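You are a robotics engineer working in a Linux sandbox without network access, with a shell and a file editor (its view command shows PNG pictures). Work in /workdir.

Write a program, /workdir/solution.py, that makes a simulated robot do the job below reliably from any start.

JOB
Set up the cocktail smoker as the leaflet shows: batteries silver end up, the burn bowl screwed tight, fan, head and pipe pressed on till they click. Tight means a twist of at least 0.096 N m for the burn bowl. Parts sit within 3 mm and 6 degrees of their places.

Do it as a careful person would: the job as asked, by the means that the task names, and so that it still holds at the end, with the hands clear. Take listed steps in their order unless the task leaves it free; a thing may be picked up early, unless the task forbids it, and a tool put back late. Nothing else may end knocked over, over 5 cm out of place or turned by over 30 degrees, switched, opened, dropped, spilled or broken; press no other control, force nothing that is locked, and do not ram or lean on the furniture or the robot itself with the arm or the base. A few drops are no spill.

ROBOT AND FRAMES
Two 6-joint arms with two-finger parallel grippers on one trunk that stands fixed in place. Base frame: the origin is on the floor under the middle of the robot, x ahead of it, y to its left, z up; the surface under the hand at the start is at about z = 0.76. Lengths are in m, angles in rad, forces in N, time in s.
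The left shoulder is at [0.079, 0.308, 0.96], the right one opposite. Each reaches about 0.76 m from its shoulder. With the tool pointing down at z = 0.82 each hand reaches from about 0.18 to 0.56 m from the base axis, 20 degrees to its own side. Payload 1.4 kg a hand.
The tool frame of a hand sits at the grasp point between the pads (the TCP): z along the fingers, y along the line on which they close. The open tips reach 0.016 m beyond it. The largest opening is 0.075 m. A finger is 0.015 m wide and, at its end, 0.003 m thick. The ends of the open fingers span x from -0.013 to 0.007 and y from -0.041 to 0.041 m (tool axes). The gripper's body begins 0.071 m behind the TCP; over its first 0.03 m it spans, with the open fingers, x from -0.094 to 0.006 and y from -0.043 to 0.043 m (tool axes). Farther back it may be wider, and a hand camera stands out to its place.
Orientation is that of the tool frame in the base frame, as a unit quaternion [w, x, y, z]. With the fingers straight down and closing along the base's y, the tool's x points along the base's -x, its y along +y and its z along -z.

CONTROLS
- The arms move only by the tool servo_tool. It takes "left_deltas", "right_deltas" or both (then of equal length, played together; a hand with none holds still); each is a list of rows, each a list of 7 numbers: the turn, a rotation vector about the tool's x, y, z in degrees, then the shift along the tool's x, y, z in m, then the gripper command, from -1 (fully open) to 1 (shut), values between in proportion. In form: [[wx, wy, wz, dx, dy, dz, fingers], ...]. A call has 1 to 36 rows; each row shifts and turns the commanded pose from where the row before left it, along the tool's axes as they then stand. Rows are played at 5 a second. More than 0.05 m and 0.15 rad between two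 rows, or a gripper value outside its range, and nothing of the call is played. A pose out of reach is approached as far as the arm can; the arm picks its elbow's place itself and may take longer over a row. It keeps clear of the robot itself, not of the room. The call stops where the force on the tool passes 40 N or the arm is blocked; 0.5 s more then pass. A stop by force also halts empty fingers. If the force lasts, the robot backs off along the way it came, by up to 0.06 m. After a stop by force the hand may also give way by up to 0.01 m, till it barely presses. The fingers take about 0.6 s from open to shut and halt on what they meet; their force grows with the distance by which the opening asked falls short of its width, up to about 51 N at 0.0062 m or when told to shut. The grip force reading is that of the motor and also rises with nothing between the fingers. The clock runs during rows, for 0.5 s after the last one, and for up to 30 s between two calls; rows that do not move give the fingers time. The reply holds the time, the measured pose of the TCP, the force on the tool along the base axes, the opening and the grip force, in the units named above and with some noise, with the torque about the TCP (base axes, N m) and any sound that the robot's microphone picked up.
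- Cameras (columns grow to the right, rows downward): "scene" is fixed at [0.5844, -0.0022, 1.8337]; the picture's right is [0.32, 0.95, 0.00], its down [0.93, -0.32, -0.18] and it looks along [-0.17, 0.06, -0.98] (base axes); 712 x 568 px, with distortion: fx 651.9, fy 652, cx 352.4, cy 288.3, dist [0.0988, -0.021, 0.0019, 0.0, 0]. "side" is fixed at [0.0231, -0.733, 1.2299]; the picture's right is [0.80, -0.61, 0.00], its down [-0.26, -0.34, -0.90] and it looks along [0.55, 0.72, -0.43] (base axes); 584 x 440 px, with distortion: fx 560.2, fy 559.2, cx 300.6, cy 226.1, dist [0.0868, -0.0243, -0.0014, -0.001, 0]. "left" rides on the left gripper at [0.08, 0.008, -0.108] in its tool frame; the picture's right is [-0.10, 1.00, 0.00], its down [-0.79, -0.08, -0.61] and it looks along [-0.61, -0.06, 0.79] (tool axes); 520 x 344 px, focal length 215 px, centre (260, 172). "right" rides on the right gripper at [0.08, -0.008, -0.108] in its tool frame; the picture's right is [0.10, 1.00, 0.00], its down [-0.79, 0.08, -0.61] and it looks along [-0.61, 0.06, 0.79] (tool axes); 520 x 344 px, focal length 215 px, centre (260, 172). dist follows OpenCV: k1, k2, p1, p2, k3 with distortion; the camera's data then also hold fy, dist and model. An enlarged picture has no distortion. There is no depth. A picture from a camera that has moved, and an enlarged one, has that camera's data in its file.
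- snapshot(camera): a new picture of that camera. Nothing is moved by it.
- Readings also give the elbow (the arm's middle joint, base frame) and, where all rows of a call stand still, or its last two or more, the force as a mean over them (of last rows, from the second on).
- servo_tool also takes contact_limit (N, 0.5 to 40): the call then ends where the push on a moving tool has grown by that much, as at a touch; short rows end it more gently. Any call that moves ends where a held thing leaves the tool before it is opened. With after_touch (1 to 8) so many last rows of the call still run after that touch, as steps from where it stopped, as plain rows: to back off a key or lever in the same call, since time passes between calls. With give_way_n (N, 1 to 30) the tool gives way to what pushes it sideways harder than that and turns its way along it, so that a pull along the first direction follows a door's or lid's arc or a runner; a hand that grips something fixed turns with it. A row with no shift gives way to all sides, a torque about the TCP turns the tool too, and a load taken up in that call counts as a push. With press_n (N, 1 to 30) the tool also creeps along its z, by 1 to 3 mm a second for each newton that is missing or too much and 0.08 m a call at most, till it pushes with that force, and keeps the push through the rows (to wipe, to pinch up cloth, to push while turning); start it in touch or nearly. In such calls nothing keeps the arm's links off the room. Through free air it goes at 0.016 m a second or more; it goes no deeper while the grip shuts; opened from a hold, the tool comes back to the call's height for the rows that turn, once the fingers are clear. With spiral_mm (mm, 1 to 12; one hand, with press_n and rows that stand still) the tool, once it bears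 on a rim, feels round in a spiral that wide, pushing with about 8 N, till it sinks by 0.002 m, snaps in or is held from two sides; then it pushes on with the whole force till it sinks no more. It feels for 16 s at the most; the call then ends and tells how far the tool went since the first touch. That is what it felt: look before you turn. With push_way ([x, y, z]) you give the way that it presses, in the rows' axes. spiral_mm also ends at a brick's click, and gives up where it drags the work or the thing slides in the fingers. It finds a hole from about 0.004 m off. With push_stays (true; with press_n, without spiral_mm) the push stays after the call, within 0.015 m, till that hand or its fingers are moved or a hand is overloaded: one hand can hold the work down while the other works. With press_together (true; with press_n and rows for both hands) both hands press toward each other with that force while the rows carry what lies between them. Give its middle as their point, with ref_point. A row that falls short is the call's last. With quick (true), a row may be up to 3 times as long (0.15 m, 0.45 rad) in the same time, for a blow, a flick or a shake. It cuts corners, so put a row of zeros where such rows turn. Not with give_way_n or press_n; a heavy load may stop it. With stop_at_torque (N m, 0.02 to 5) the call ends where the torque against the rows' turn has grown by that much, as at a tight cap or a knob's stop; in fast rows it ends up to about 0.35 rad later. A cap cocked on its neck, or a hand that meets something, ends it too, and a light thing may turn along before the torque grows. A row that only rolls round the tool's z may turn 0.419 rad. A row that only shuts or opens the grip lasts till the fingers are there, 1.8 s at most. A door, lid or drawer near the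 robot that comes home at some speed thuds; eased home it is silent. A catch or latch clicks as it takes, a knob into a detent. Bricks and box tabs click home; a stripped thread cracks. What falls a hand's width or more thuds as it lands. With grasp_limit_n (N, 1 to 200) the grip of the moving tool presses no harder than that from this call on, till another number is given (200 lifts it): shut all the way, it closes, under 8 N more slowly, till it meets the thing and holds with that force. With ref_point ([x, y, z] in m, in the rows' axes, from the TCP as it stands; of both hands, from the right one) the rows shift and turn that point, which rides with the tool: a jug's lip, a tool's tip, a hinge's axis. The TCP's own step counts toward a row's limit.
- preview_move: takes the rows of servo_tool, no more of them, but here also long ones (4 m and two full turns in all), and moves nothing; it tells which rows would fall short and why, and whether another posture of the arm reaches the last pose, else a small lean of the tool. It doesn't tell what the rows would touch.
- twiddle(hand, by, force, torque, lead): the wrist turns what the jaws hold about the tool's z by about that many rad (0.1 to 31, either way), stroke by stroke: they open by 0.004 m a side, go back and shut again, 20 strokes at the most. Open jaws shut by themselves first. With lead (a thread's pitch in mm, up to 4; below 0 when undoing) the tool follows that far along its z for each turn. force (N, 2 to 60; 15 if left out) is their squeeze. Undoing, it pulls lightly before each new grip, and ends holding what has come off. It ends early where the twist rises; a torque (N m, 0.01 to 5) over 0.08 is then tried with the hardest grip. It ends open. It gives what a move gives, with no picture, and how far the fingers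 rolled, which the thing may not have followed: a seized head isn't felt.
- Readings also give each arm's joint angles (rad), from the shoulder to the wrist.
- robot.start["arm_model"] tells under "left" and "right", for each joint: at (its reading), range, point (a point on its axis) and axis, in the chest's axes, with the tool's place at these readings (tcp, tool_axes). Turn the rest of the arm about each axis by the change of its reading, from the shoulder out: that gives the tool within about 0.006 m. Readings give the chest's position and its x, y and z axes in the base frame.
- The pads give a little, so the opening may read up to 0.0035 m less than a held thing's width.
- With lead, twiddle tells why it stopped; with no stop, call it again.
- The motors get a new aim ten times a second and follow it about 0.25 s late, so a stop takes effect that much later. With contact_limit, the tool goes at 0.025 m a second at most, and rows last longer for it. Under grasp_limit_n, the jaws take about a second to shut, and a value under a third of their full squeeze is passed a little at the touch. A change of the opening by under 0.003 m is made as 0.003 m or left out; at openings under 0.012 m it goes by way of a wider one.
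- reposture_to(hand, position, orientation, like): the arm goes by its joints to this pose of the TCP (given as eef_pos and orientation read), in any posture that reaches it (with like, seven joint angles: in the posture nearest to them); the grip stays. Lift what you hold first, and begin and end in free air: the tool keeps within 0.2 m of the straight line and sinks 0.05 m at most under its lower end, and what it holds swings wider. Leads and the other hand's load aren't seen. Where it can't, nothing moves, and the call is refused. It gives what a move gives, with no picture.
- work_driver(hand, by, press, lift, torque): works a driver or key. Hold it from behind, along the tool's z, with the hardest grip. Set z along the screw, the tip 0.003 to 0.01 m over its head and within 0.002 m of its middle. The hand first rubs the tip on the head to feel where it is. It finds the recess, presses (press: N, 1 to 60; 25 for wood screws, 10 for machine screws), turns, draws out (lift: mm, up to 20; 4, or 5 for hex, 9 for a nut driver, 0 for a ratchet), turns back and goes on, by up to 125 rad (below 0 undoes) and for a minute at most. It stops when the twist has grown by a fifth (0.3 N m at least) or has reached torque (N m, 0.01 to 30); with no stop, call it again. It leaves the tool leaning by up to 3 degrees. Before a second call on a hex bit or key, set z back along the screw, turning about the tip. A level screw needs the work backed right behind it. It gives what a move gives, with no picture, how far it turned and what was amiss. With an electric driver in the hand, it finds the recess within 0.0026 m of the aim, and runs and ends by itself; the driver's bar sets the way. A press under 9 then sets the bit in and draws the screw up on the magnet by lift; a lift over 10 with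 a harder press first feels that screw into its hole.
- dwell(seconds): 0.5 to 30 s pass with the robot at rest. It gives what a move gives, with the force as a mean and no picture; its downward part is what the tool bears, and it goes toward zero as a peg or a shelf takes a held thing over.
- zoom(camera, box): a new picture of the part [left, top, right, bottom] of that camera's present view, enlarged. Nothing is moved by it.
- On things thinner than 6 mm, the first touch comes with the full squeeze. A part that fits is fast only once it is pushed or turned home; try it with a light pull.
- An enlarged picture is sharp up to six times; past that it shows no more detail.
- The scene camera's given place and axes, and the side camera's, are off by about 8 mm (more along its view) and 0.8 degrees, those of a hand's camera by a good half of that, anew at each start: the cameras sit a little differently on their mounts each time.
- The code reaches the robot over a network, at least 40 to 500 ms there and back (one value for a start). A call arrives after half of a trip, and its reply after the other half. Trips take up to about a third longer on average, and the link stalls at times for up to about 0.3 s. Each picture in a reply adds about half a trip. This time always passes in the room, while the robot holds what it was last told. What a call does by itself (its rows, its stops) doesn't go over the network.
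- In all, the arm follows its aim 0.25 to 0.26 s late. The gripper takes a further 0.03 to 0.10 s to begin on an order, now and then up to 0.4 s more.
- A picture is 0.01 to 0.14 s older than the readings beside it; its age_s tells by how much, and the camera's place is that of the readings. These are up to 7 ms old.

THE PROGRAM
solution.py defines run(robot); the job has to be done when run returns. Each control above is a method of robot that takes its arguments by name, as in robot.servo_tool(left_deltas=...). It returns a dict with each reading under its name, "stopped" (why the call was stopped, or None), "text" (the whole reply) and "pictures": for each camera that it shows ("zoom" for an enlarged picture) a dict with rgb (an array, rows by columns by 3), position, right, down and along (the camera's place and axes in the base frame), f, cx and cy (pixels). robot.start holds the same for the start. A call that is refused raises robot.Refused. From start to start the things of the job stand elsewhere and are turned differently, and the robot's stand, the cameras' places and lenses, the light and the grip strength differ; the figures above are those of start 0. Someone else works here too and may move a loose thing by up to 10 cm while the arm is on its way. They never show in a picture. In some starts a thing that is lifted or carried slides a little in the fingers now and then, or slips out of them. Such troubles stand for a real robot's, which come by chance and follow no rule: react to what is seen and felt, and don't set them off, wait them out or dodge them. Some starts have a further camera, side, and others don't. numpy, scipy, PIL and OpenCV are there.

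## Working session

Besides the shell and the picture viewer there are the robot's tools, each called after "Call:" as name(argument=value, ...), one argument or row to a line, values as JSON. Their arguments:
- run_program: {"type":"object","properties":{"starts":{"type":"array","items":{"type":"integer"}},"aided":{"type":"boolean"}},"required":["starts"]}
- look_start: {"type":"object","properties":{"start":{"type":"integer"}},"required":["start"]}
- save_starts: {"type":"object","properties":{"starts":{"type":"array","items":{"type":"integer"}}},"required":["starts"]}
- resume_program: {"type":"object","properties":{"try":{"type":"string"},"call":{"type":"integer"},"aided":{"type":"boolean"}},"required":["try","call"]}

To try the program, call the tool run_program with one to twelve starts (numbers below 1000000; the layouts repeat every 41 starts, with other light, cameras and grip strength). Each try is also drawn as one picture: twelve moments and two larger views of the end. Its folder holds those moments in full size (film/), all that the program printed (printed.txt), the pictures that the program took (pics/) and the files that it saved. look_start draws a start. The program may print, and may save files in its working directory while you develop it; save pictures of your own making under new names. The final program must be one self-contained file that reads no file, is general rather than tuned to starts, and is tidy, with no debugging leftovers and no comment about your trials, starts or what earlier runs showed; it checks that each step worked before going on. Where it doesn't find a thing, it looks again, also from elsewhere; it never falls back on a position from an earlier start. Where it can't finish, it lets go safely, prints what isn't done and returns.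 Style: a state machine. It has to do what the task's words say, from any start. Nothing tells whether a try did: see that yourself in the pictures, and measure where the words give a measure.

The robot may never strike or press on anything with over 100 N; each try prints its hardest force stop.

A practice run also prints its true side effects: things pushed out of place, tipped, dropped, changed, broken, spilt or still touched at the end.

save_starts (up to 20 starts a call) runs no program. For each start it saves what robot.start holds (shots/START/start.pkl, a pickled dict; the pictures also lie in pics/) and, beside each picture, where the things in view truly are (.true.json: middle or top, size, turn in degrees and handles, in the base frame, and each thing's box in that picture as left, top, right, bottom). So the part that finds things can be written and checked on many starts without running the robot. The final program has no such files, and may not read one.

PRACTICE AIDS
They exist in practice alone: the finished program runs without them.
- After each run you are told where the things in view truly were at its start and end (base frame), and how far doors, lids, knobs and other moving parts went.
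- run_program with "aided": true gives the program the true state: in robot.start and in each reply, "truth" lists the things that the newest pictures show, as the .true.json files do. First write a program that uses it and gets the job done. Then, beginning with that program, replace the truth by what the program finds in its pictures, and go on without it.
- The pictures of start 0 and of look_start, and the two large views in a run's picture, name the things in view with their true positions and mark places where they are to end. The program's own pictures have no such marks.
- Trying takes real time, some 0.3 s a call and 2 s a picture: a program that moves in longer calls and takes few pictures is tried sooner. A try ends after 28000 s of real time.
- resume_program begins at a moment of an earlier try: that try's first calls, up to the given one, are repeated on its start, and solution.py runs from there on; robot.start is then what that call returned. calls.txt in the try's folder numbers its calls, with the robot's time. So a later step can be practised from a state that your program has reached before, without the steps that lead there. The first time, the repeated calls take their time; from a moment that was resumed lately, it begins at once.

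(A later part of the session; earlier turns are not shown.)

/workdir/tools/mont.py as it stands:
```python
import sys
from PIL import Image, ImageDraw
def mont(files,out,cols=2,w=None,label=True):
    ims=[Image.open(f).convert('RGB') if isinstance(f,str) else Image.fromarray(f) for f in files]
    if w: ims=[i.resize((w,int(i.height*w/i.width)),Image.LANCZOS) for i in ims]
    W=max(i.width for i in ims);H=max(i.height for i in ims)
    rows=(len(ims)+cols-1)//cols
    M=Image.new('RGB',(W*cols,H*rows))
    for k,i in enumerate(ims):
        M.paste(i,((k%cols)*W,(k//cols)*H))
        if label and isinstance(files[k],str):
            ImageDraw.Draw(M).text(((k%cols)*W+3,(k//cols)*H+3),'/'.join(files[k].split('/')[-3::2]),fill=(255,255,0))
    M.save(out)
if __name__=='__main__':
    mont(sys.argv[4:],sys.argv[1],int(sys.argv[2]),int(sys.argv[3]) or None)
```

View /workdir/tmp/a.png

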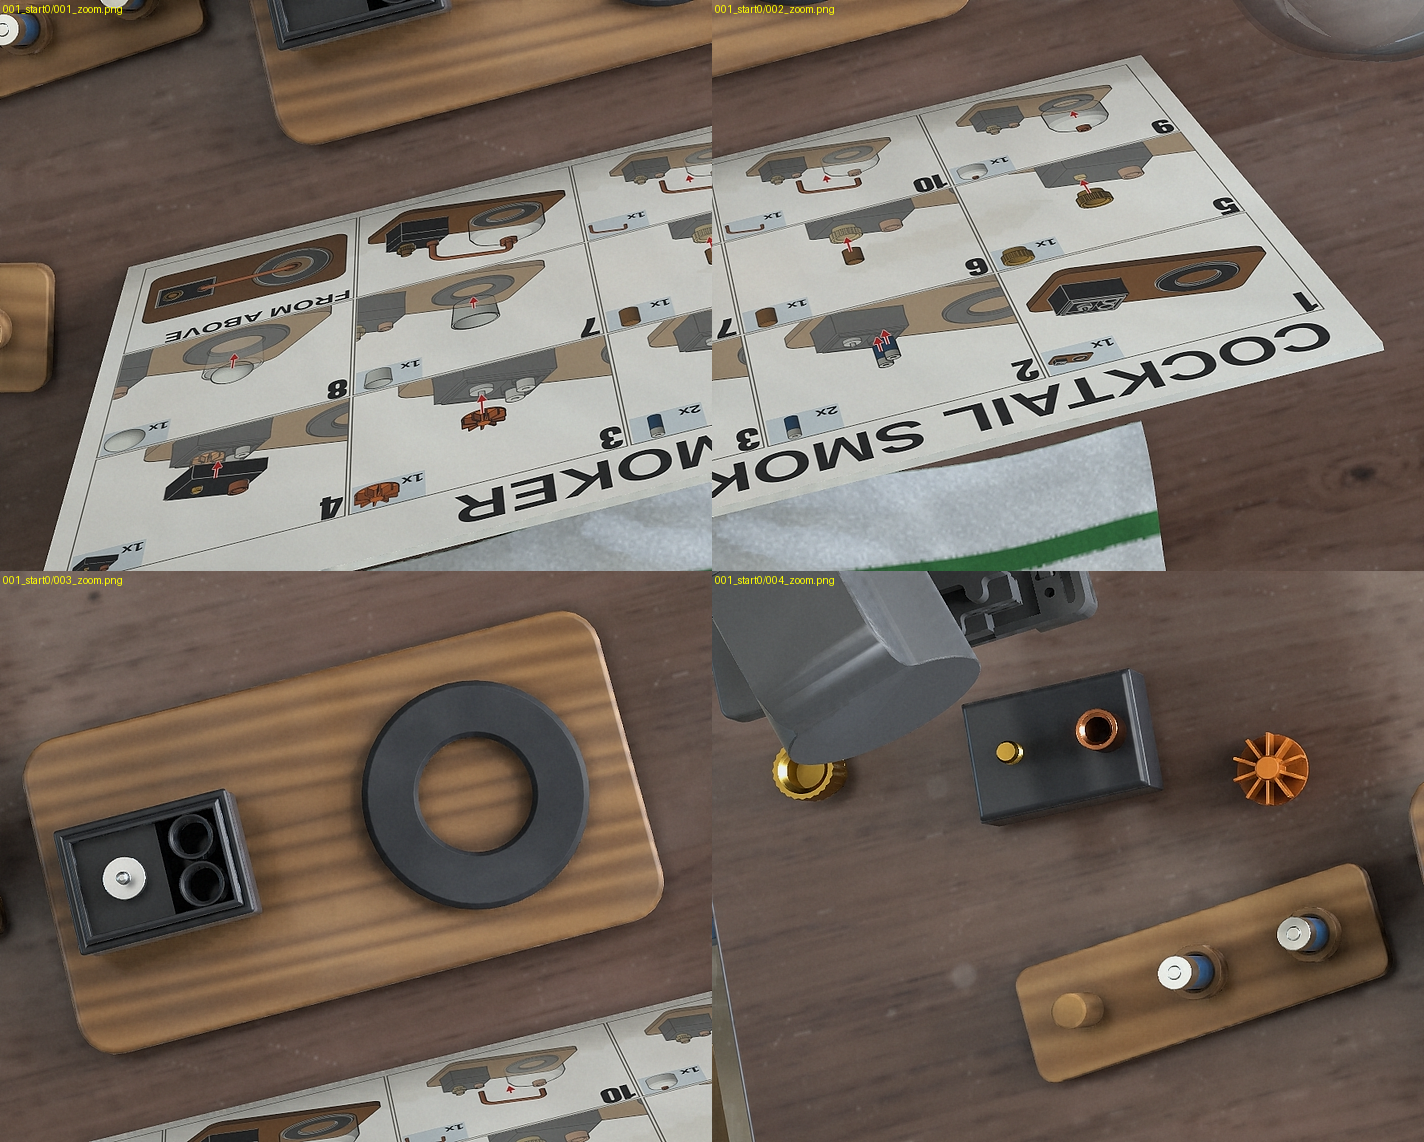

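View /workdir/tmp/b.png

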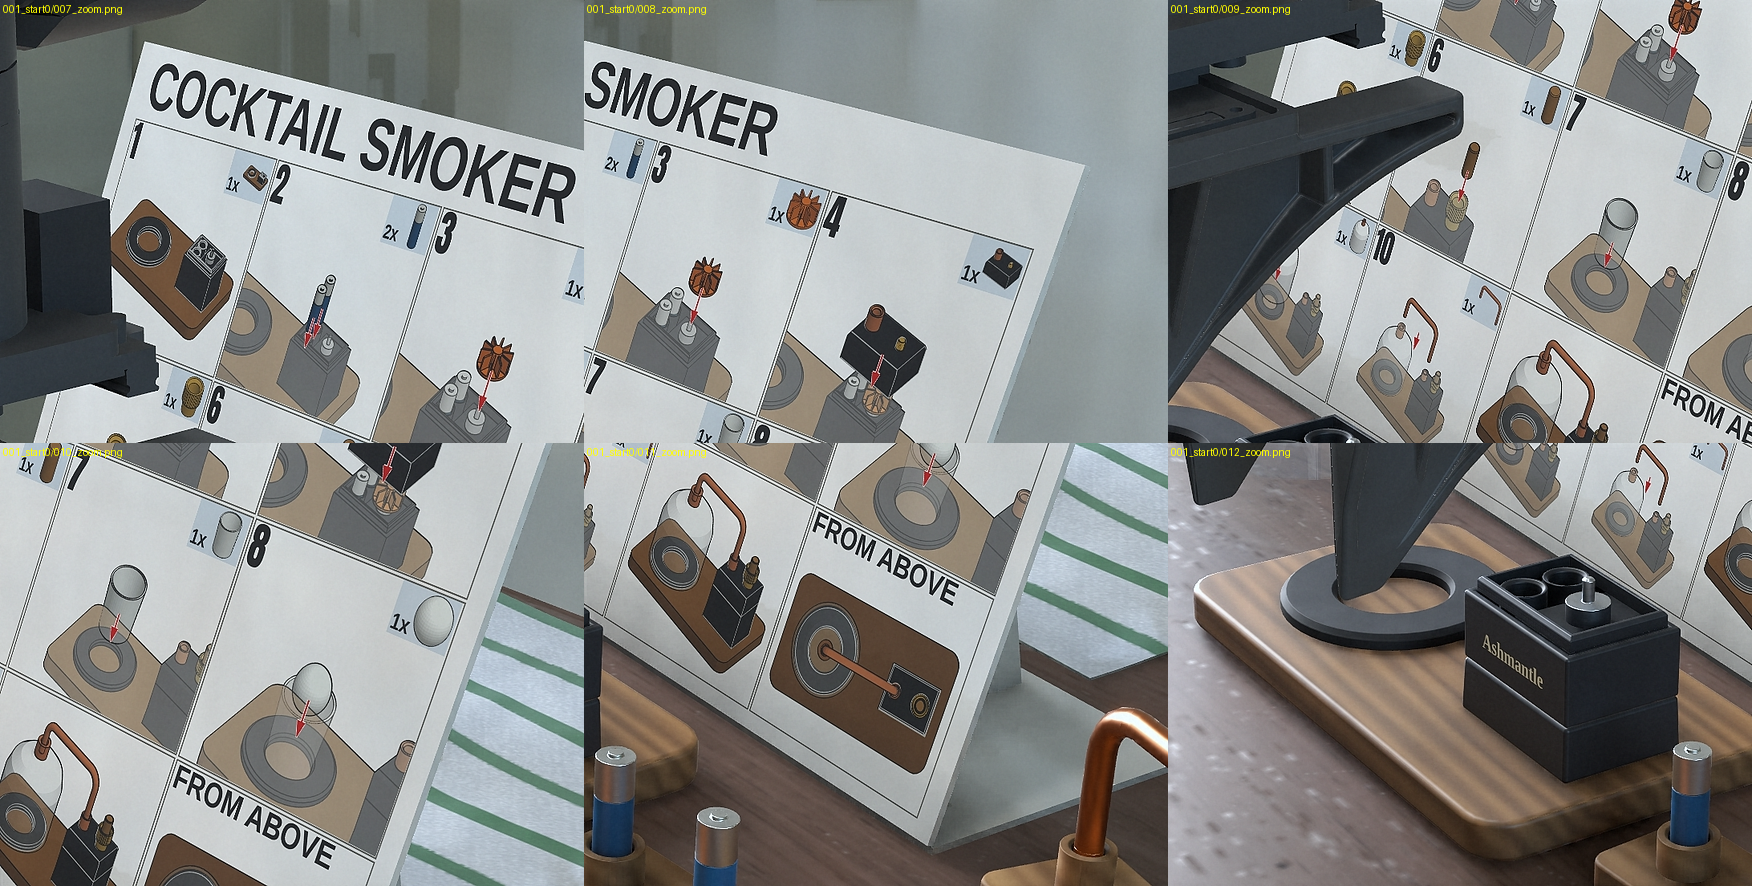

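View /workdir/tmp/c.png

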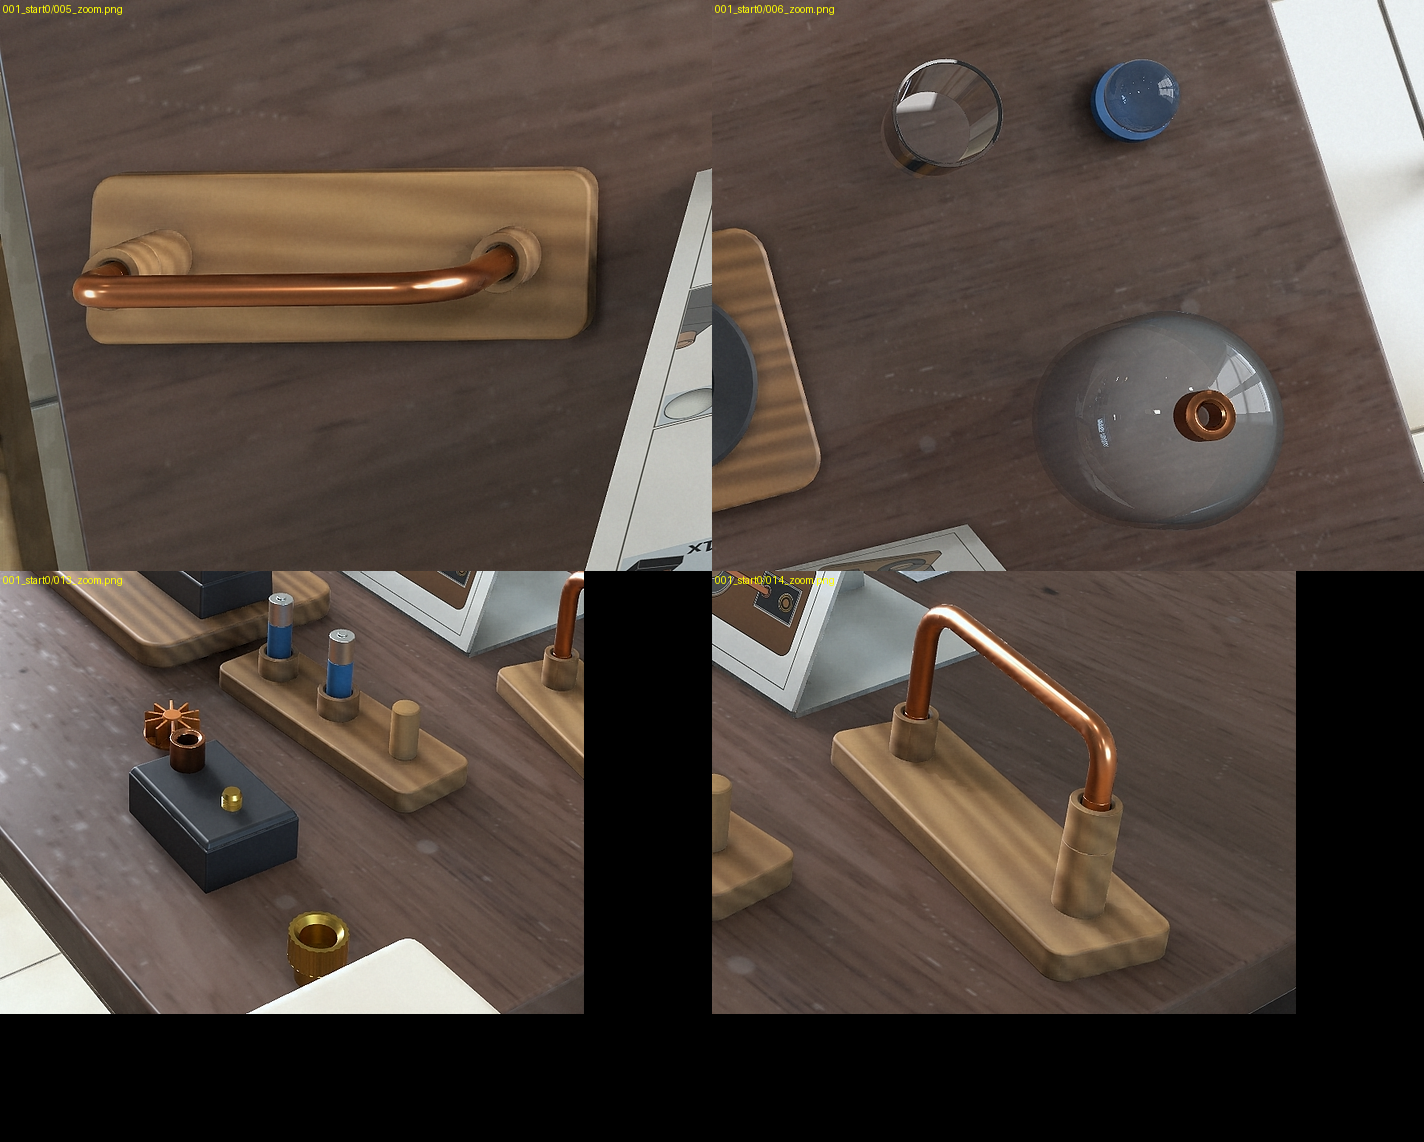

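View /workdir/tmp/d.png

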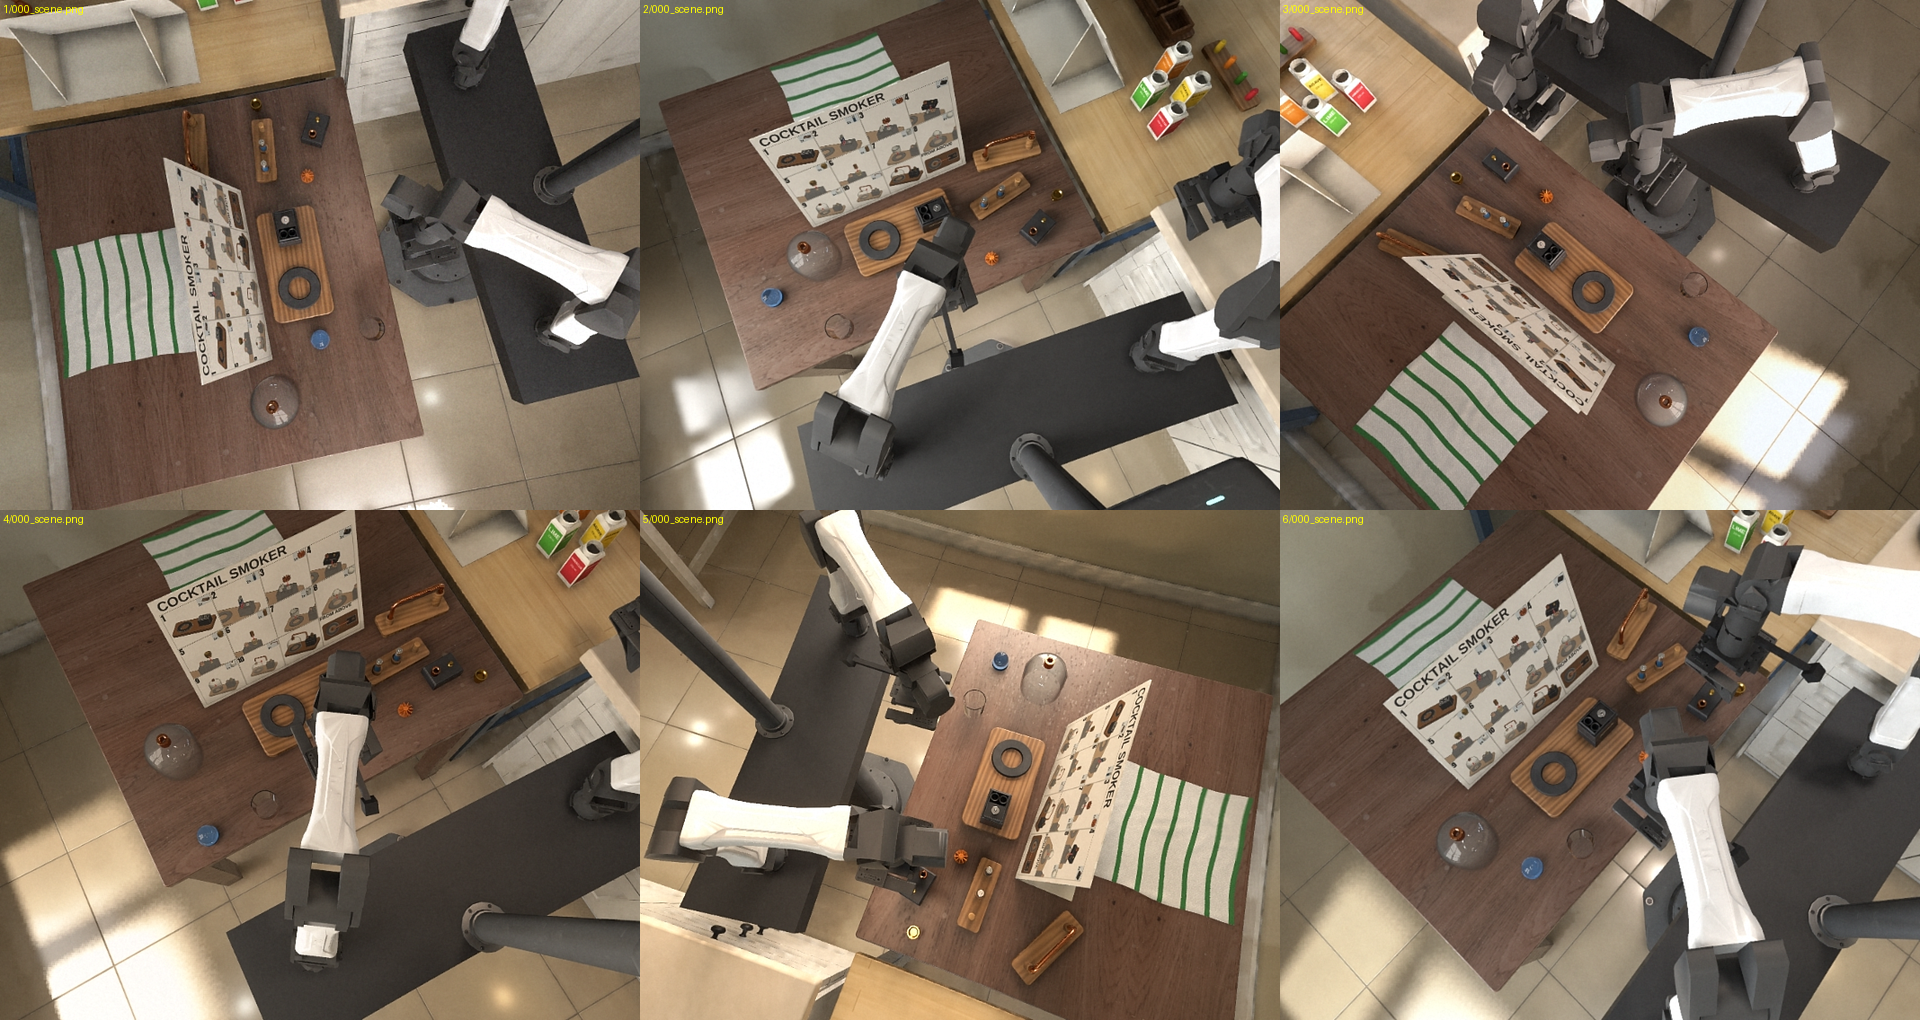

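```bash
cd /workdir; cat > tools/stats.py <<'E'
import pickle,json,glob,numpy as np
for s in range(12):
    d=pickle.load(open(f'shots/{s}/start.pkl','rb'))
    th={}
    for f in glob.glob(f'shots/{s}/pics/*.true.json'):
        for t in json.load(open(f))['things']:
            th[(t['name'],tuple(t['centre']))]=t
    print('start',s,{k:(v['rgb'].shape[:2],np.round(v['position'],2).tolist(),round(v['f'])) for k,v in d['pictures'].items() if k in('scene','side')},d['left_eef_pos'],d['right_eef_pos'],d['chest position'])
    print('   ','; '.join(f"{t['name'].split()[-1]} {t['centre'][0]:.3f},{t['centre'][1]:.3f},{t['foot_top_z'][0]:.3f} {t['yaw']:.0f}" for k,t in sorted(th.items())))
    if s<4: print('   ',{t['name']:t['size'] for t in th.values()})
print(d.keys(), d['pictures']['scene'].keys())
E
python3 tools/stats.py; python3 -c "import cv2,scipy,numpy;print(cv2.__version__,scipy.__version__,numpy.__version__)"; pip list 2>/dev/null; free -g; which gcc g++ cc
```

```text
start 0 {'scene': ((568, 712), [0.58, -0.0, 1.83], 652), 'side': ((440, 584), [0.02, -0.73, 1.23], 560)} [0.2923, 0.4162, 0.9868] [0.319, -0.2307, 0.9889] [-0.0001, -0.0001, 0.96]
    battery 0.516,-0.228,0.774 -90; battery 0.517,-0.176,0.774 -90; bowl 0.377,-0.368,0.760 -105; wheel 0.439,-0.176,0.760 -88; ball 0.486,0.369,0.763 -103; mould 0.486,0.369,0.760 -103; pellet 0.516,-0.280,0.774 -90; holder 0.516,-0.228,0.760 -90; holder 0.623,-0.339,0.760 -108; glass 0.466,0.255,0.760 -93; dome 0.651,0.307,0.760 -105; pipe 0.623,-0.338,0.774 72; board 0.546,0.009,0.760 -94; head 0.402,-0.260,0.760 -96
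    {'battery': [0.014, 0.014, 0.05], 'oak pellet': [0.015, 0.015, 0.03], 'rocks glass': [0.058, 0.058, 0.064], 'ice ball': [0.04, 0.04, 0.04], 'smoke dome': [0.11, 0.11, 0.13], 'fan wheel': [0.032, 0.032, 0.014], 'smoker head': [0.076, 0.054, 0.045], 'burn bowl': [0.027, 0.027, 0.026], 'smoke pipe': [0.132, 0.01, 0.083], 'parts holder': [0.172, 0.056, 0.062], 'ice mould': [0.044, 0.044, 0.01], 'smoker board': [0.27, 0.144, 0.092]}
start 1 {'scene': ((568, 712), [0.53, 0.15, 1.89], 518), 'side': ((440, 584), [0.28, 0.82, 1.25], 541)} [0.2681, 0.0545, 0.9894] [0.2085, -0.5172, 1.0216] [-0.0, 0.0002, 0.96]
4.12.0 1.16.1 2.3.5
               total        used        free      shared  buff/cache   available
Mem:               3           0           3           0           0           3
Swap:              0           0           0Traceback (most recent call last):
  File "/workdir/tools/stats.py", line 9, in <module>
    print('   ','; '.join(f"{t['name'].split()[-1]} {t['centre'][0]:.3f},{t['centre'][1]:.3f},{t['foot_top_z'][0]:.3f} {t['yaw']:.0f}" for k,t in sorted(th.items())))
                ~~~~~~~~~^^^^^^^^^^^^^^^^^^^^^^^^^^^^^^^^^^^^^^^^^^^^^^^^^^^^^^^^^^^^^^^^^^^^^^^^^^^^^^^^^^^^^^^^^^^^^^^^^^^^^^^^^^^^^^^^^^^^^^^^^^^^^^^^^^^^^^^^^^^^
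  File "/workdir/tools/stats.py", line 9, in <genexpr>
    print('   ','; '.join(f"{t['name'].split()[-1]} {t['centre'][0]:.3f},{t['centre'][1]:.3f},{t['foot_top_z'][0]:.3f} {t['yaw']:.0f}" for k,t in sorted(th.items())))
                                                                                               ~^^^^^^^^^^^^^^
KeyError: 'foot_top_z'
which: no gcc in (/usr/local/sbin:/usr/local/bin:/usr/sbin:/usr/bin:/sbin:/bin)
which: no g++ in (/usr/local/sbin:/usr/local/bin:/usr/sbin:/usr/bin:/sbin:/bin)
which: no cc in (/usr/local/sbin:/usr/local/bin:/usr/sbin:/usr/bin:/sbin:/bin)
```

```bash
cd /workdir; cat > tools/stats.py <<'E'
import pickle,json,glob,numpy as np
for s in range(12):
    d=pickle.load(open(f'shots/{s}/start.pkl','rb'))
    th={}
    for f in glob.glob(f'shots/{s}/pics/*.true.json'):
        for t in json.load(open(f))['things']:
            if 'foot_top_z' not in t:
                if s==1: print(t)
                continue
            th[(t['name'],tuple(t['centre']))]=t
    print('start',s,{k:(np.round(v['position'],2).tolist(),round(v['f'])) for k,v in d['pictures'].items() if k in('scene','side')},d['left_eef_pos'],d['right_eef_pos'],d['chest position'][2])
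    print('   ','; '.join(f"{t['name'].split()[-1]} {t['centre'][0]:.3f},{t['centre'][1]:.3f},{t['foot_top_z'][0]:.3f} {t['yaw']:.0f}" for k,t in sorted(th.items())))
    if s<3: print('   ',{t['name']:t['size'] for t in th.values()})
print(d.keys(), d['pictures']['scene'].keys())
E
python3 tools/stats.py; python3 -c "
import pkgutil;print([m.name for m in pkgutil.iter_modules() if 'site-packages' in str(m.module_finder)])"
```

```text
start 0 {'scene': ([0.58, -0.0, 1.83], 652), 'side': ([0.02, -0.73, 1.23], 560)} [0.2923, 0.4162, 0.9868] [0.319, -0.2307, 0.9889] 0.96
    battery 0.516,-0.228,0.774 -90; battery 0.517,-0.176,0.774 -90; bowl 0.377,-0.368,0.760 -105; wheel 0.439,-0.176,0.760 -88; ball 0.486,0.369,0.763 -103; mould 0.486,0.369,0.760 -103; pellet 0.516,-0.280,0.774 -90; holder 0.516,-0.228,0.760 -90; holder 0.623,-0.339,0.760 -108; glass 0.466,0.255,0.760 -93; dome 0.651,0.307,0.760 -105; pipe 0.623,-0.338,0.774 72; board 0.546,0.009,0.760 -94; head 0.402,-0.260,0.760 -96
    {'battery': [0.014, 0.014, 0.05], 'oak pellet': [0.015, 0.015, 0.03], 'rocks glass': [0.058, 0.058, 0.064], 'ice ball': [0.04, 0.04, 0.04], 'smoke dome': [0.11, 0.11, 0.13], 'fan wheel': [0.032, 0.032, 0.014], 'smoker head': [0.076, 0.054, 0.045], 'burn bowl': [0.027, 0.027, 0.026], 'smoke pipe': [0.132, 0.01, 0.083], 'parts holder': [0.172, 0.056, 0.062], 'ice mould': [0.044, 0.044, 0.01], 'smoker board': [0.27, 0.144, 0.092]}
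{'name': 'top left island unit drawer', 'centre': [-0.044, -0.734, 0.783], 'handles': [[-0.031, -0.503, 0.8]], 'moves': 'slides', 'axis': [0.06, 1.0, 0.0], 'now': 0.0, 'shut_open': [0.0, 0.475], 'box': [503, 174, 602, 232]}
{'name': 'top left island unit drawer', 'centre': [-0.044, -0.734, 0.783], 'handles': [[-0.031, -0.503, 0.8]], 'moves': 'slides', 'axis': [0.06, 1.0, 0.0], 'now': 0.0, 'shut_open': [0.0, 0.475], 'box': [391, -6, 593, 38]}
{'name': 'top left island unit drawer', 'centre': [-0.044, -0.734, 0.783], 'handles': [[-0.031, -0.503, 0.8]], 'moves': 'slides', 'axis': [0.06, 1.0, 0.0], 'now': 0.0, 'shut_open': [0.0, 0.475]}
{'name': 'top left island unit drawer', 'centre': [-0.044, -0.734, 0.783], 'handles': [[-0.031, -0.503, 0.8]], 'moves': 'slides', 'axis': [0.06, 1.0, 0.0], 'now': 0.0, 'shut_open': [0.0, 0.475]}
start 1 {'scene': ([0.53, 0.15, 1.89], 518), 'side': ([0.28, 0.82, 1.25], 541)} [0.2681, 0.0545, 0.9894] [0.2085, -0.5172, 1.0216] 0.96
    battery 0.557,-0.285,0.774 -99; battery 0.566,-0.234,0.774 -99; bowl 0.548,-0.400,0.760 -108; wheel 0.471,-0.196,0.760 -129; bottle 0.510,-0.717,0.740 0; ball 0.543,0.201,0.763 -132; mould 0.543,0.201,0.760 -132; pellet 0.549,-0.337,0.774 -99; glass 0.423,0.205,0.760 -119; saucer 0.191,-0.820,0.920 177; dome 0.673,0.304,0.760 -70; pipe 0.720,-0.333,0.774 81; board 0.556,0.010,0.760 -93; head 0.421,-0.303,0.760 -122
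    {'battery': [0.014, 0.014, 0.05], 'oak pellet': [0.015, 0.015, 0.03], 'rocks glass': [0.058, 0.058, 0.064], 'ice ball': [0.04, 0.04, 0.04], 'smoke dome': [0.11, 0.11, 0.13], 'fan wheel': [0.032, 0.032, 0.014], 'smoker head': [0.076, 0.054, 0.045], 'burn bowl': [0.027, 0.027, 0.026], 'smoke pipe': [0.132, 0.01, 0.083], 'saucer': [0.15, 0.148, 0.02], 'smoker board': [0.27, 0.144, 0.092], 'ice mould': [0.044, 0.044, 0.01], 'hibiscus bottle': [0.048, 0.048, 0.106]}
start 2 {'scene': ([0.16, 0.09, 1.86], 509), 'side': ([-0.13, 0.75, 1.24], 553)} [0.2616, 0.0752, 0.9897] [0.2547, -0.4729, 0.9876] 0.96
    battery 0.518,-0.104,0.774 -74; battery 0.532,-0.154,0.774 -74; bowl 0.484,-0.287,0.760 -99; wheel 0.385,-0.079,0.760 -57; bottle 0.577,-0.619,0.740 8; ball 0.464,0.449,0.763 -121; leaflet 0.692,0.114,0.760 -84; pellet 0.546,-0.204,0.774 -74; holder 0.532,-0.154,0.760 -74; glass 0.337,0.311,0.760 -90; saucer 0.276,-0.767,0.920 -175; dome 0.519,0.323,0.760 -80; pipe 0.637,-0.210,0.774 88; board 0.519,0.107,0.760 -85; head 0.421,-0.212,0.760 -61
    {'battery': [0.014, 0.014, 0.05], 'oak pellet': [0.015, 0.015, 0.03], 'rocks glass': [0.058, 0.058, 0.064], 'ice ball': [0.04, 0.04, 0.04], 'smoke dome': [0.11, 0.11, 0.13], 'fan wheel': [0.032, 0.032, 0.014], 'smoker head': [0.076, 0.054, 0.045], 'burn bowl': [0.027, 0.027, 0.026], 'smoke pipe': [0.132, 0.01, 0.083], 'saucer': [0.15, 0.148, 0.02], 'smoker board': [0.27, 0.144, 0.092], 'hibiscus bottle': [0.048, 0.048, 0.106], 'parts holder': [0.16, 0.052, 0.028], 'leaflet': [0.42, 0.136, 0.29]}
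start 3 {'scene': ([0.66, 0.15, 1.83], 494), 'side': ([-0.07, 1.06, 1.36], 592)} [0.2746, 0.0097, 0.9905] [0.3, -0.2529, 0.9887] 0.9599
    battery 0.531,-0.216,0.774 -80; battery 0.540,-0.268,0.774 -80; bowl 0.506,-0.390,0.760 -108; wheel 0.412,-0.186,0.760 -111; ball 0.485,0.312,0.763 -88; mould 0.485,0.312,0.760 -88; leaflet 0.704,-0.022,0.760 -94; pellet 0.549,-0.319,0.774 -80; holder 0.540,-0.268,0.760 -80; glass 0.400,0.235,0.760 -108; dome 0.651,0.309,0.760 -68; pipe 0.709,-0.353,0.774 101; board 0.538,-0.008,0.760 -95; head 0.414,-0.325,0.760 -93
start 4 {'scene': ([0.14, 0.27, 1.85], 572), 'side': ([0.18, 0.89, 1.27], 532)} [0.312, 0.1173, 0.9896] [0.2474, -0.4815, 0.9875] 0.9601
    battery 0.529,-0.101,0.774 -87; battery 0.532,-0.153,0.774 -87; bowl 0.408,-0.302,0.760 -88; wheel 0.418,-0.115,0.760 -49; bottle 0.542,-0.648,0.740 4; ball 0.360,0.401,0.763 -88; mould 0.360,0.401,0.760 -88; leaflet 0.704,0.082,0.760 -88; pellet 0.535,-0.205,0.774 -87; glass 0.355,0.265,0.760 -88; saucer 0.233,-0.778,0.920 -179; dome 0.550,0.388,0.760 -66; pipe 0.622,-0.246,0.774 86; board 0.528,0.080,0.760 -89; head 0.460,-0.233,0.760 -87
start 5 {'scene': ([0.48, -0.32, 1.82], 474), 'side': ([0.02, 0.77, 1.13], 592)} [0.2686, 0.0543, 0.9895] [0.3069, -0.2459, 0.9888] 0.9602
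    battery 0.516,-0.272,0.774 -99; battery 0.524,-0.221,0.774 -99; bowl 0.390,-0.384,0.760 -73; wheel 0.455,-0.200,0.760 -95; ball 0.441,0.339,0.763 -70; mould 0.441,0.339,0.760 -70; leaflet 0.686,-0.021,0.760 -98; pellet 0.507,-0.324,0.774 -99; holder 0.516,-0.272,0.760 -99; holder 0.683,-0.344,0.760 -127; glass 0.401,0.184,0.760 -62; dome 0.562,0.293,0.760 -92; pipe 0.683,-0.343,0.774 53; board 0.519,0.004,0.760 -96; head 0.374,-0.285,0.760 -107
start 6 {'scene': ([0.25, 0.28, 1.78], 532), 'side': ([-0.0, 0.75, 1.2], 592)} [0.264, 0.0721, 0.9891] [0.3323, -0.2127, 0.9892] 0.9599
    battery 0.528,-0.263,0.774 -104; battery 0.540,-0.213,0.774 -104; bowl 0.350,-0.329,0.760 -81; wheel 0.412,-0.068,0.760 -80; ball 0.444,0.276,0.763 -106; mould 0.444,0.276,0.760 -106; pellet 0.515,-0.314,0.774 -104; holder 0.528,-0.263,0.760 -104; holder 0.644,-0.308,0.760 -79; glass 0.392,0.179,0.760 -124; dome 0.573,0.319,0.760 -113; pipe 0.644,-0.307,0.774 101; board 0.539,0.034,0.760 -92; head 0.389,-0.259,0.760 -88
start 7 {'scene': ([0.03, -0.13, 2.19], 755), 'side': ([0.13, 0.89, 1.17], 546)} [0.3037, 0.1326, 0.9882] [0.2636, -0.4622, 0.987] 0.9602
    battery 0.525,-0.087,0.774 -81; battery 0.533,-0.138,0.774 -81; bowl 0.375,-0.238,0.760 -67; wheel 0.387,0.010,0.760 -73; bottle 0.587,-0.603,0.740 9; ball 0.366,0.417,0.763 -62; mould 0.366,0.417,0.760 -62; leaflet 0.676,0.122,0.760 -83; pellet 0.542,-0.189,0.774 -81; glass 0.370,0.267,0.760 -78; saucer 0.289,-0.757,0.920 -174; dome 0.531,0.406,0.760 -94; pipe 0.659,-0.206,0.774 110; board 0.516,0.121,0.760 -84; head 0.459,-0.208,0.760 -87
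start 8 {'scene': ([0.07, -0.06, 1.86], 564), 'side': ([0.32, -0.97, 1.19], 592)} [0.2663, 0.0636, 1.0168] [0.2376, -0.4947, 0.9879] 0.9601
    battery 0.531,-0.171,0.774 -61; battery 0.556,-0.216,0.774 -61; bowl 0.462,-0.314,0.760 -90; wheel 0.384,-0.095,0.760 -82; bottle 0.572,-0.634,0.740 7; ball 0.534,0.294,0.763 -87; mould 0.534,0.294,0.760 -87; pellet 0.581,-0.262,0.774 -61; glass 0.427,0.336,0.760 -85; saucer 0.270,-0.778,0.920 -176; dome 0.637,0.387,0.760 -82; pipe 0.727,-0.227,0.774 70; board 0.524,0.092,0.760 -86; head 0.424,-0.236,0.760 -95
start 9 {'scene': ([0.18, 0.18, 1.78], 642), 'side': ([0.13, 0.84, 1.16], 550)} [0.2601, 0.0798, 1.0113] [0.3143, -0.2382, 0.9892] 0.9599
    battery 0.553,-0.255,0.774 -110; battery 0.570,-0.206,0.774 -110; bowl 0.450,-0.308,0.760 -104; wheel 0.493,-0.117,0.760 -100; ball 0.472,0.405,0.763 -60; pellet 0.535,-0.304,0.774 -110; holder 0.553,-0.255,0.760 -110; holder 0.698,-0.267,0.760 -78; glass 0.469,0.262,0.760 -103; dome 0.624,0.361,0.760 -103; pipe 0.698,-0.267,0.774 102; board 0.536,0.070,0.760 -89; head 0.430,-0.214,0.760 -114
start 10 {'scene': ([0.03, 0.13, 2.2], 723), 'side': ([-0.02, 0.8, 1.25], 576)} [0.2585, 0.0868, 0.9893] [0.2445, -0.4849, 0.9886] 0.9601
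    battery 0.566,-0.203,0.774 -114; battery 0.587,-0.155,0.774 -114; bowl 0.395,-0.325,0.760 -86; wheel 0.388,-0.136,0.760 -99; bottle 0.589,-0.620,0.740 8; ball 0.466,0.441,0.763 -55; leaflet 0.689,0.112,0.760 -83; pellet 0.544,-0.250,0.774 -114; glass 0.406,0.328,0.760 -89; saucer 0.290,-0.771,0.920 -175; dome 0.584,0.395,0.760 -82; pipe 0.680,-0.227,0.774 91; board 0.524,0.105,0.760 -85; head 0.422,-0.218,0.760 -125
start 11 {'scene': ([0.5, 0.0, 1.87], 570), 'side': ([-0.03, 0.78, 1.22], 500)} [0.2722, 0.0283, 0.9898] [0.3024, -0.253, 1.0305] 0.96
    battery 0.498,-0.197,0.774 -85; battery 0.503,-0.249,0.774 -85; bowl 0.439,-0.376,0.760 -100; wheel 0.364,-0.112,0.760 -121; ball 0.483,0.261,0.763 -110; mould 0.483,0.261,0.760 -110; leaflet 0.691,-0.007,0.760 -94; pellet 0.507,-0.300,0.774 -85; holder 0.503,-0.249,0.760 -85; holder 0.616,-0.339,0.760 -103; glass 0.400,0.227,0.760 -105; dome 0.620,0.326,0.760 -109; pipe 0.616,-0.338,0.774 77; board 0.531,0.011,0.760 -94; head 0.386,-0.298,0.760 -87
dict_keys(['stopped', 'text', 't', 'left_eef_pos', 'left_orientation', 'left_force', 'left_moment', 'left_grip_width', 'left_grip_force', 'left_joint angles', 'left_elbow', 'right_eef_pos', 'right_orientation', 'right_force', 'right_moment', 'right_grip_width', 'right_grip_force', 'right_joint angles', 'right_elbow', 'chest position', 'chest axes', 'pictures', 'arm_model']) dict_keys(['position', 'right', 'down', 'along', 'f', 'cx', 'cy', 'fy', 'dist', 'model', 'age_s', 'rgb'])
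['OpenGL', 'PIL', 'absl', 'etils', 'fsspec', 'glfw', 'importlib_resources', 'mujoco', 'numpy', 'scipy', 'typing_extensions', 'zipp']
```

```bash
cd /workdir
cat > solution.py <<'E'
import numpy as np, time, pickle
from scipy.spatial.transform import Rotation as Rot
def run(robot):
    print([a for a in dir(robot) if not a.startswith('__')])
    def show(tag,r,t0):
        print(tag,'t',r['t'],'real',round(time.time()-t0,2),r['right_eef_pos'],r['right_orientation'],r['right_force'],r['right_joint angles'],r['stopped'],list(r['pictures']))
    z=[0,0,0,0,0,0,-1]
    t0=time.time(); r=robot.servo_tool(right_deltas=[z]); show('zero',r,t0); print(r['text']); print(r.keys())
    for i in range(2):
        t0=time.time(); r=robot.servo_tool(right_deltas=[z]*3); show('zero',r,t0)
    for i in range(3):
        t0=time.time(); r=robot.servo_tool(right_deltas=[[0,0,0,-.02,0,0,-1]]*2); show('fwd40',r,t0)
    t0=time.time(); r=robot.dwell(seconds=2); show('dwell',r,t0)
    for ax in (0,1,2):
      for sg in (1,-1):
        for i in range(6):
            d=[0,0,0,0,0,0,-1]; d[3+ax]=sg*.002
            t0=time.time(); r=robot.servo_tool(right_deltas=[d]); show(f'{ax} {sg*2}mm',r,t0)
    t0=time.time(); r=robot.preview_move(right_deltas=[[0,0,0,-.2,0,0,-1]]); print(r, time.time()-t0)
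    t0=time.time(); r=robot.snapshot(camera='right'); print(r['text'],r.keys(), time.time()-t0)
    t0=time.time(); r=robot.zoom(camera='right',box=[200,120,320,200]); print(r['text'],r.keys(), time.time()-t0,{k:(v if k!='rgb' else v.shape) for k,v in r['pictures']['zoom'].items()})
    t0=time.time(); r=robot.zoom(camera='right',box=[100,100,200,300]); print(r['text'],r.keys(), time.time()-t0,{k:(v if k!='rgb' else v.shape) for k,v in r['pictures']['zoom'].items()})
    t0=time.time(); r=robot.zoom(camera='right',box=[0,0,520,344]); print(r['text'],r.keys(), time.time()-t0,{k:(v if k!='rgb' else v.shape) for k,v in r['pictures']['zoom'].items()})
E
```

```text
(no output)
```

Call:
run_program(
  starts=[0],
)

```text
start 0: the program ran to its end; ended at 40 s after 48 calls; force stops 0; side effects: none; picture: runs/003_start0/film.png
truly, at the start (base frame, m): battery middle [0.517, -0.176, 0.799], turned -90.0 degrees; battery middle [0.516, -0.228, 0.799], turned -90.0 degrees; oak pellet middle [0.516, -0.28, 0.789], turned -90.0 degrees; rocks glass middle [0.466, 0.255, 0.792], turned -93.0 degrees; ice ball middle [0.486, 0.369, 0.783], turned -103.0 degrees; smoke dome middle [0.651, 0.307, 0.825], turned -105.0 degrees; fan wheel middle [0.439, -0.176, 0.767], turned -88.0 degrees; smoker head middle [0.402, -0.26, 0.782], turned -96.0 degrees; burn bowl middle [0.377, -0.368, 0.773], turned -105.0 degrees; smoke pipe middle [0.623, -0.338, 0.815], turned 72.0 degrees; parts holder middle [0.516, -0.228, 0.774], turned -90.0 degrees; ice mould middle [0.486, 0.369, 0.765], turned -103.0 degrees; smoker board middle [0.546, 0.009, 0.806], turned -94.0 degrees; parts holder middle [0.623, -0.339, 0.791], turned -108.0 degrees
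truly, at the end (base frame, m): battery middle [0.517, -0.176, 0.799], turned -90.0 degrees; battery middle [0.516, -0.228, 0.799], turned -90.0 degrees; oak pellet middle [0.516, -0.28, 0.789], turned -90.0 degrees; rocks glass middle [0.466, 0.255, 0.792], turned -93.0 degrees; ice ball middle [0.486, 0.369, 0.783], turned -103.0 degrees; smoke dome middle [0.651, 0.307, 0.825], turned -105.0 degrees; fan wheel middle [0.439, -0.176, 0.767], turned -88.0 degrees; smoker head middle [0.402, -0.26, 0.782], turned -96.0 degrees; burn bowl middle [0.377, -0.368, 0.773], turned -105.0 degrees; smoke pipe middle [0.623, -0.338, 0.815], turned 72.0 degrees; parts holder middle [0.516, -0.228, 0.774], turned -90.0 degrees; ice mould middle [0.486, 0.369, 0.765], turned -103.0 degrees; parts holder middle [0.623, -0.339, 0.791], turned -108.0 degrees; smoker board middle [0.546, 0.009, 0.806], turned -94.0 degrees; leaflet middle [0.721, -0.013, 0.905], turned -95.0 degrees
64, 0.169] None []
2 -2mm t 35.7 real 0.42 [0.4273, -0.2299, 0.9757] [-0.003, 0.001, 1.0, 0.003] [-1.1, -0.5, -1.7] [0.166, 0.602, 0.0, 1.058, 1.489, 1.564, 0.169] None []
2 -2mm t 36.5 real 0.41 [0.4273, -0.2296, 0.9771] [-0.003, 0.001, 1.0, 0.003] [-0.4, -0.1, -1.3] [0.166, 0.602, 0.0, 1.051, 1.494, 1.564, 0.169] None []
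2 -2mm t 37.3 real 0.42 [0.4269, -0.2298, 0.9802] [-0.004, 0.001, 1.0, 0.003] [-2.3, -0.6, -1.5] [0.166, 0.602, 0.0, 1.04, 1.504, 1.564, 0.169] None []
2 -2mm t 38.2 real 0.45 [0.4268, -0.2298, 0.982] [-0.003, 0.001, 1.0, 0.003] [-1.3, 0.5, -1.0] [0.166, 0.602, 0.0, 1.031, 1.513, 1.564, 0.169] None []
2 -2mm t 39.0 real 0.65 [0.4271, -0.2298, 0.9845] [-0.002, 0.001, 1.0, 0.003] [-1.7, 0.6, -0.2] [0.166, 0.602, 0.0, 1.019, 1.522, 1.564, 0.169] None []
{'stopped': None, 'text': 'right hand would fall short: row 1 (row 1: joint 4 at its end (1 is at the shoulder); short by 0.196 m and 0.0 rad; no clear posture reaches the last pose from here)', 'right hand would fall short': 'row 1 (row 1: joint 4 at its end (1 is at the shoulder); short by 0.196 m and 0.0 rad; no clear posture reaches the last pose from here)', 'pictures': {}} 0.15477824211120605
taken dict_keys(['stopped', 'text', 'taken', 'pictures']) 0.30089569091796875
4.30 times; it has an f, cx and cy of its own dict_keys(['stopped', 'text', '4.30 times; it has an f, cx and cy of its own', 'pictures']) 0.29526591300964355 {'position': array([ 0.3486, -0.2387,  1.0931]), 'right': array([-0.0947,  0.9955,  0.007 ]), 'down': array([0.789 , 0.0708, 0.6104]), 'along': array([ 0.6071,  0.0633, -0.7921]), 'f': 926.4, 'cx': 260.0, 'cy': 223.6, 'age_s': 0.104, 'rgb': (344, 520, 3)}
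1.72 times; it has an f, cx and cy of its own dict_keys(['stopped', 'text', '1.72 times; it has an f, cx and cy of its own', 'pictures']) 0.3004467487335205 {'position': array([ 0.3486, -0.2387,  1.0931]), 'right': array([-0.0947,  0.9955,  0.007 ]), 'down': array([0.789 , 0.0708, 0.6104]), 'along': array([ 0.6071,  0.0633, -0.7921]), 'f': 370.5, 'cx': 447.2, 'cy': 123.8, 'age_s': 0.095, 'rgb': (344, 520, 3)}
1.00 times; it has an f, cx and cy of its own dict_keys(['stopped', 'text', '1.00 times; it has an f, cx and cy of its own', 'pictures']) 0.2975456714630127 {'position': array([ 0.3486, -0.2387,  1.0931]), 'right': array([-0.0947,  0.9955,  0.007 ]), 'down': array([0.789 , 0.0708, 0.6104]), 'along': array([ 0.6071,  0.0633, -0.7921]), 'f': 215.4, 'cx': 260.0, 'cy': 172.0, 'age_s': 0.118, 'rgb': (344, 520, 3)}
```

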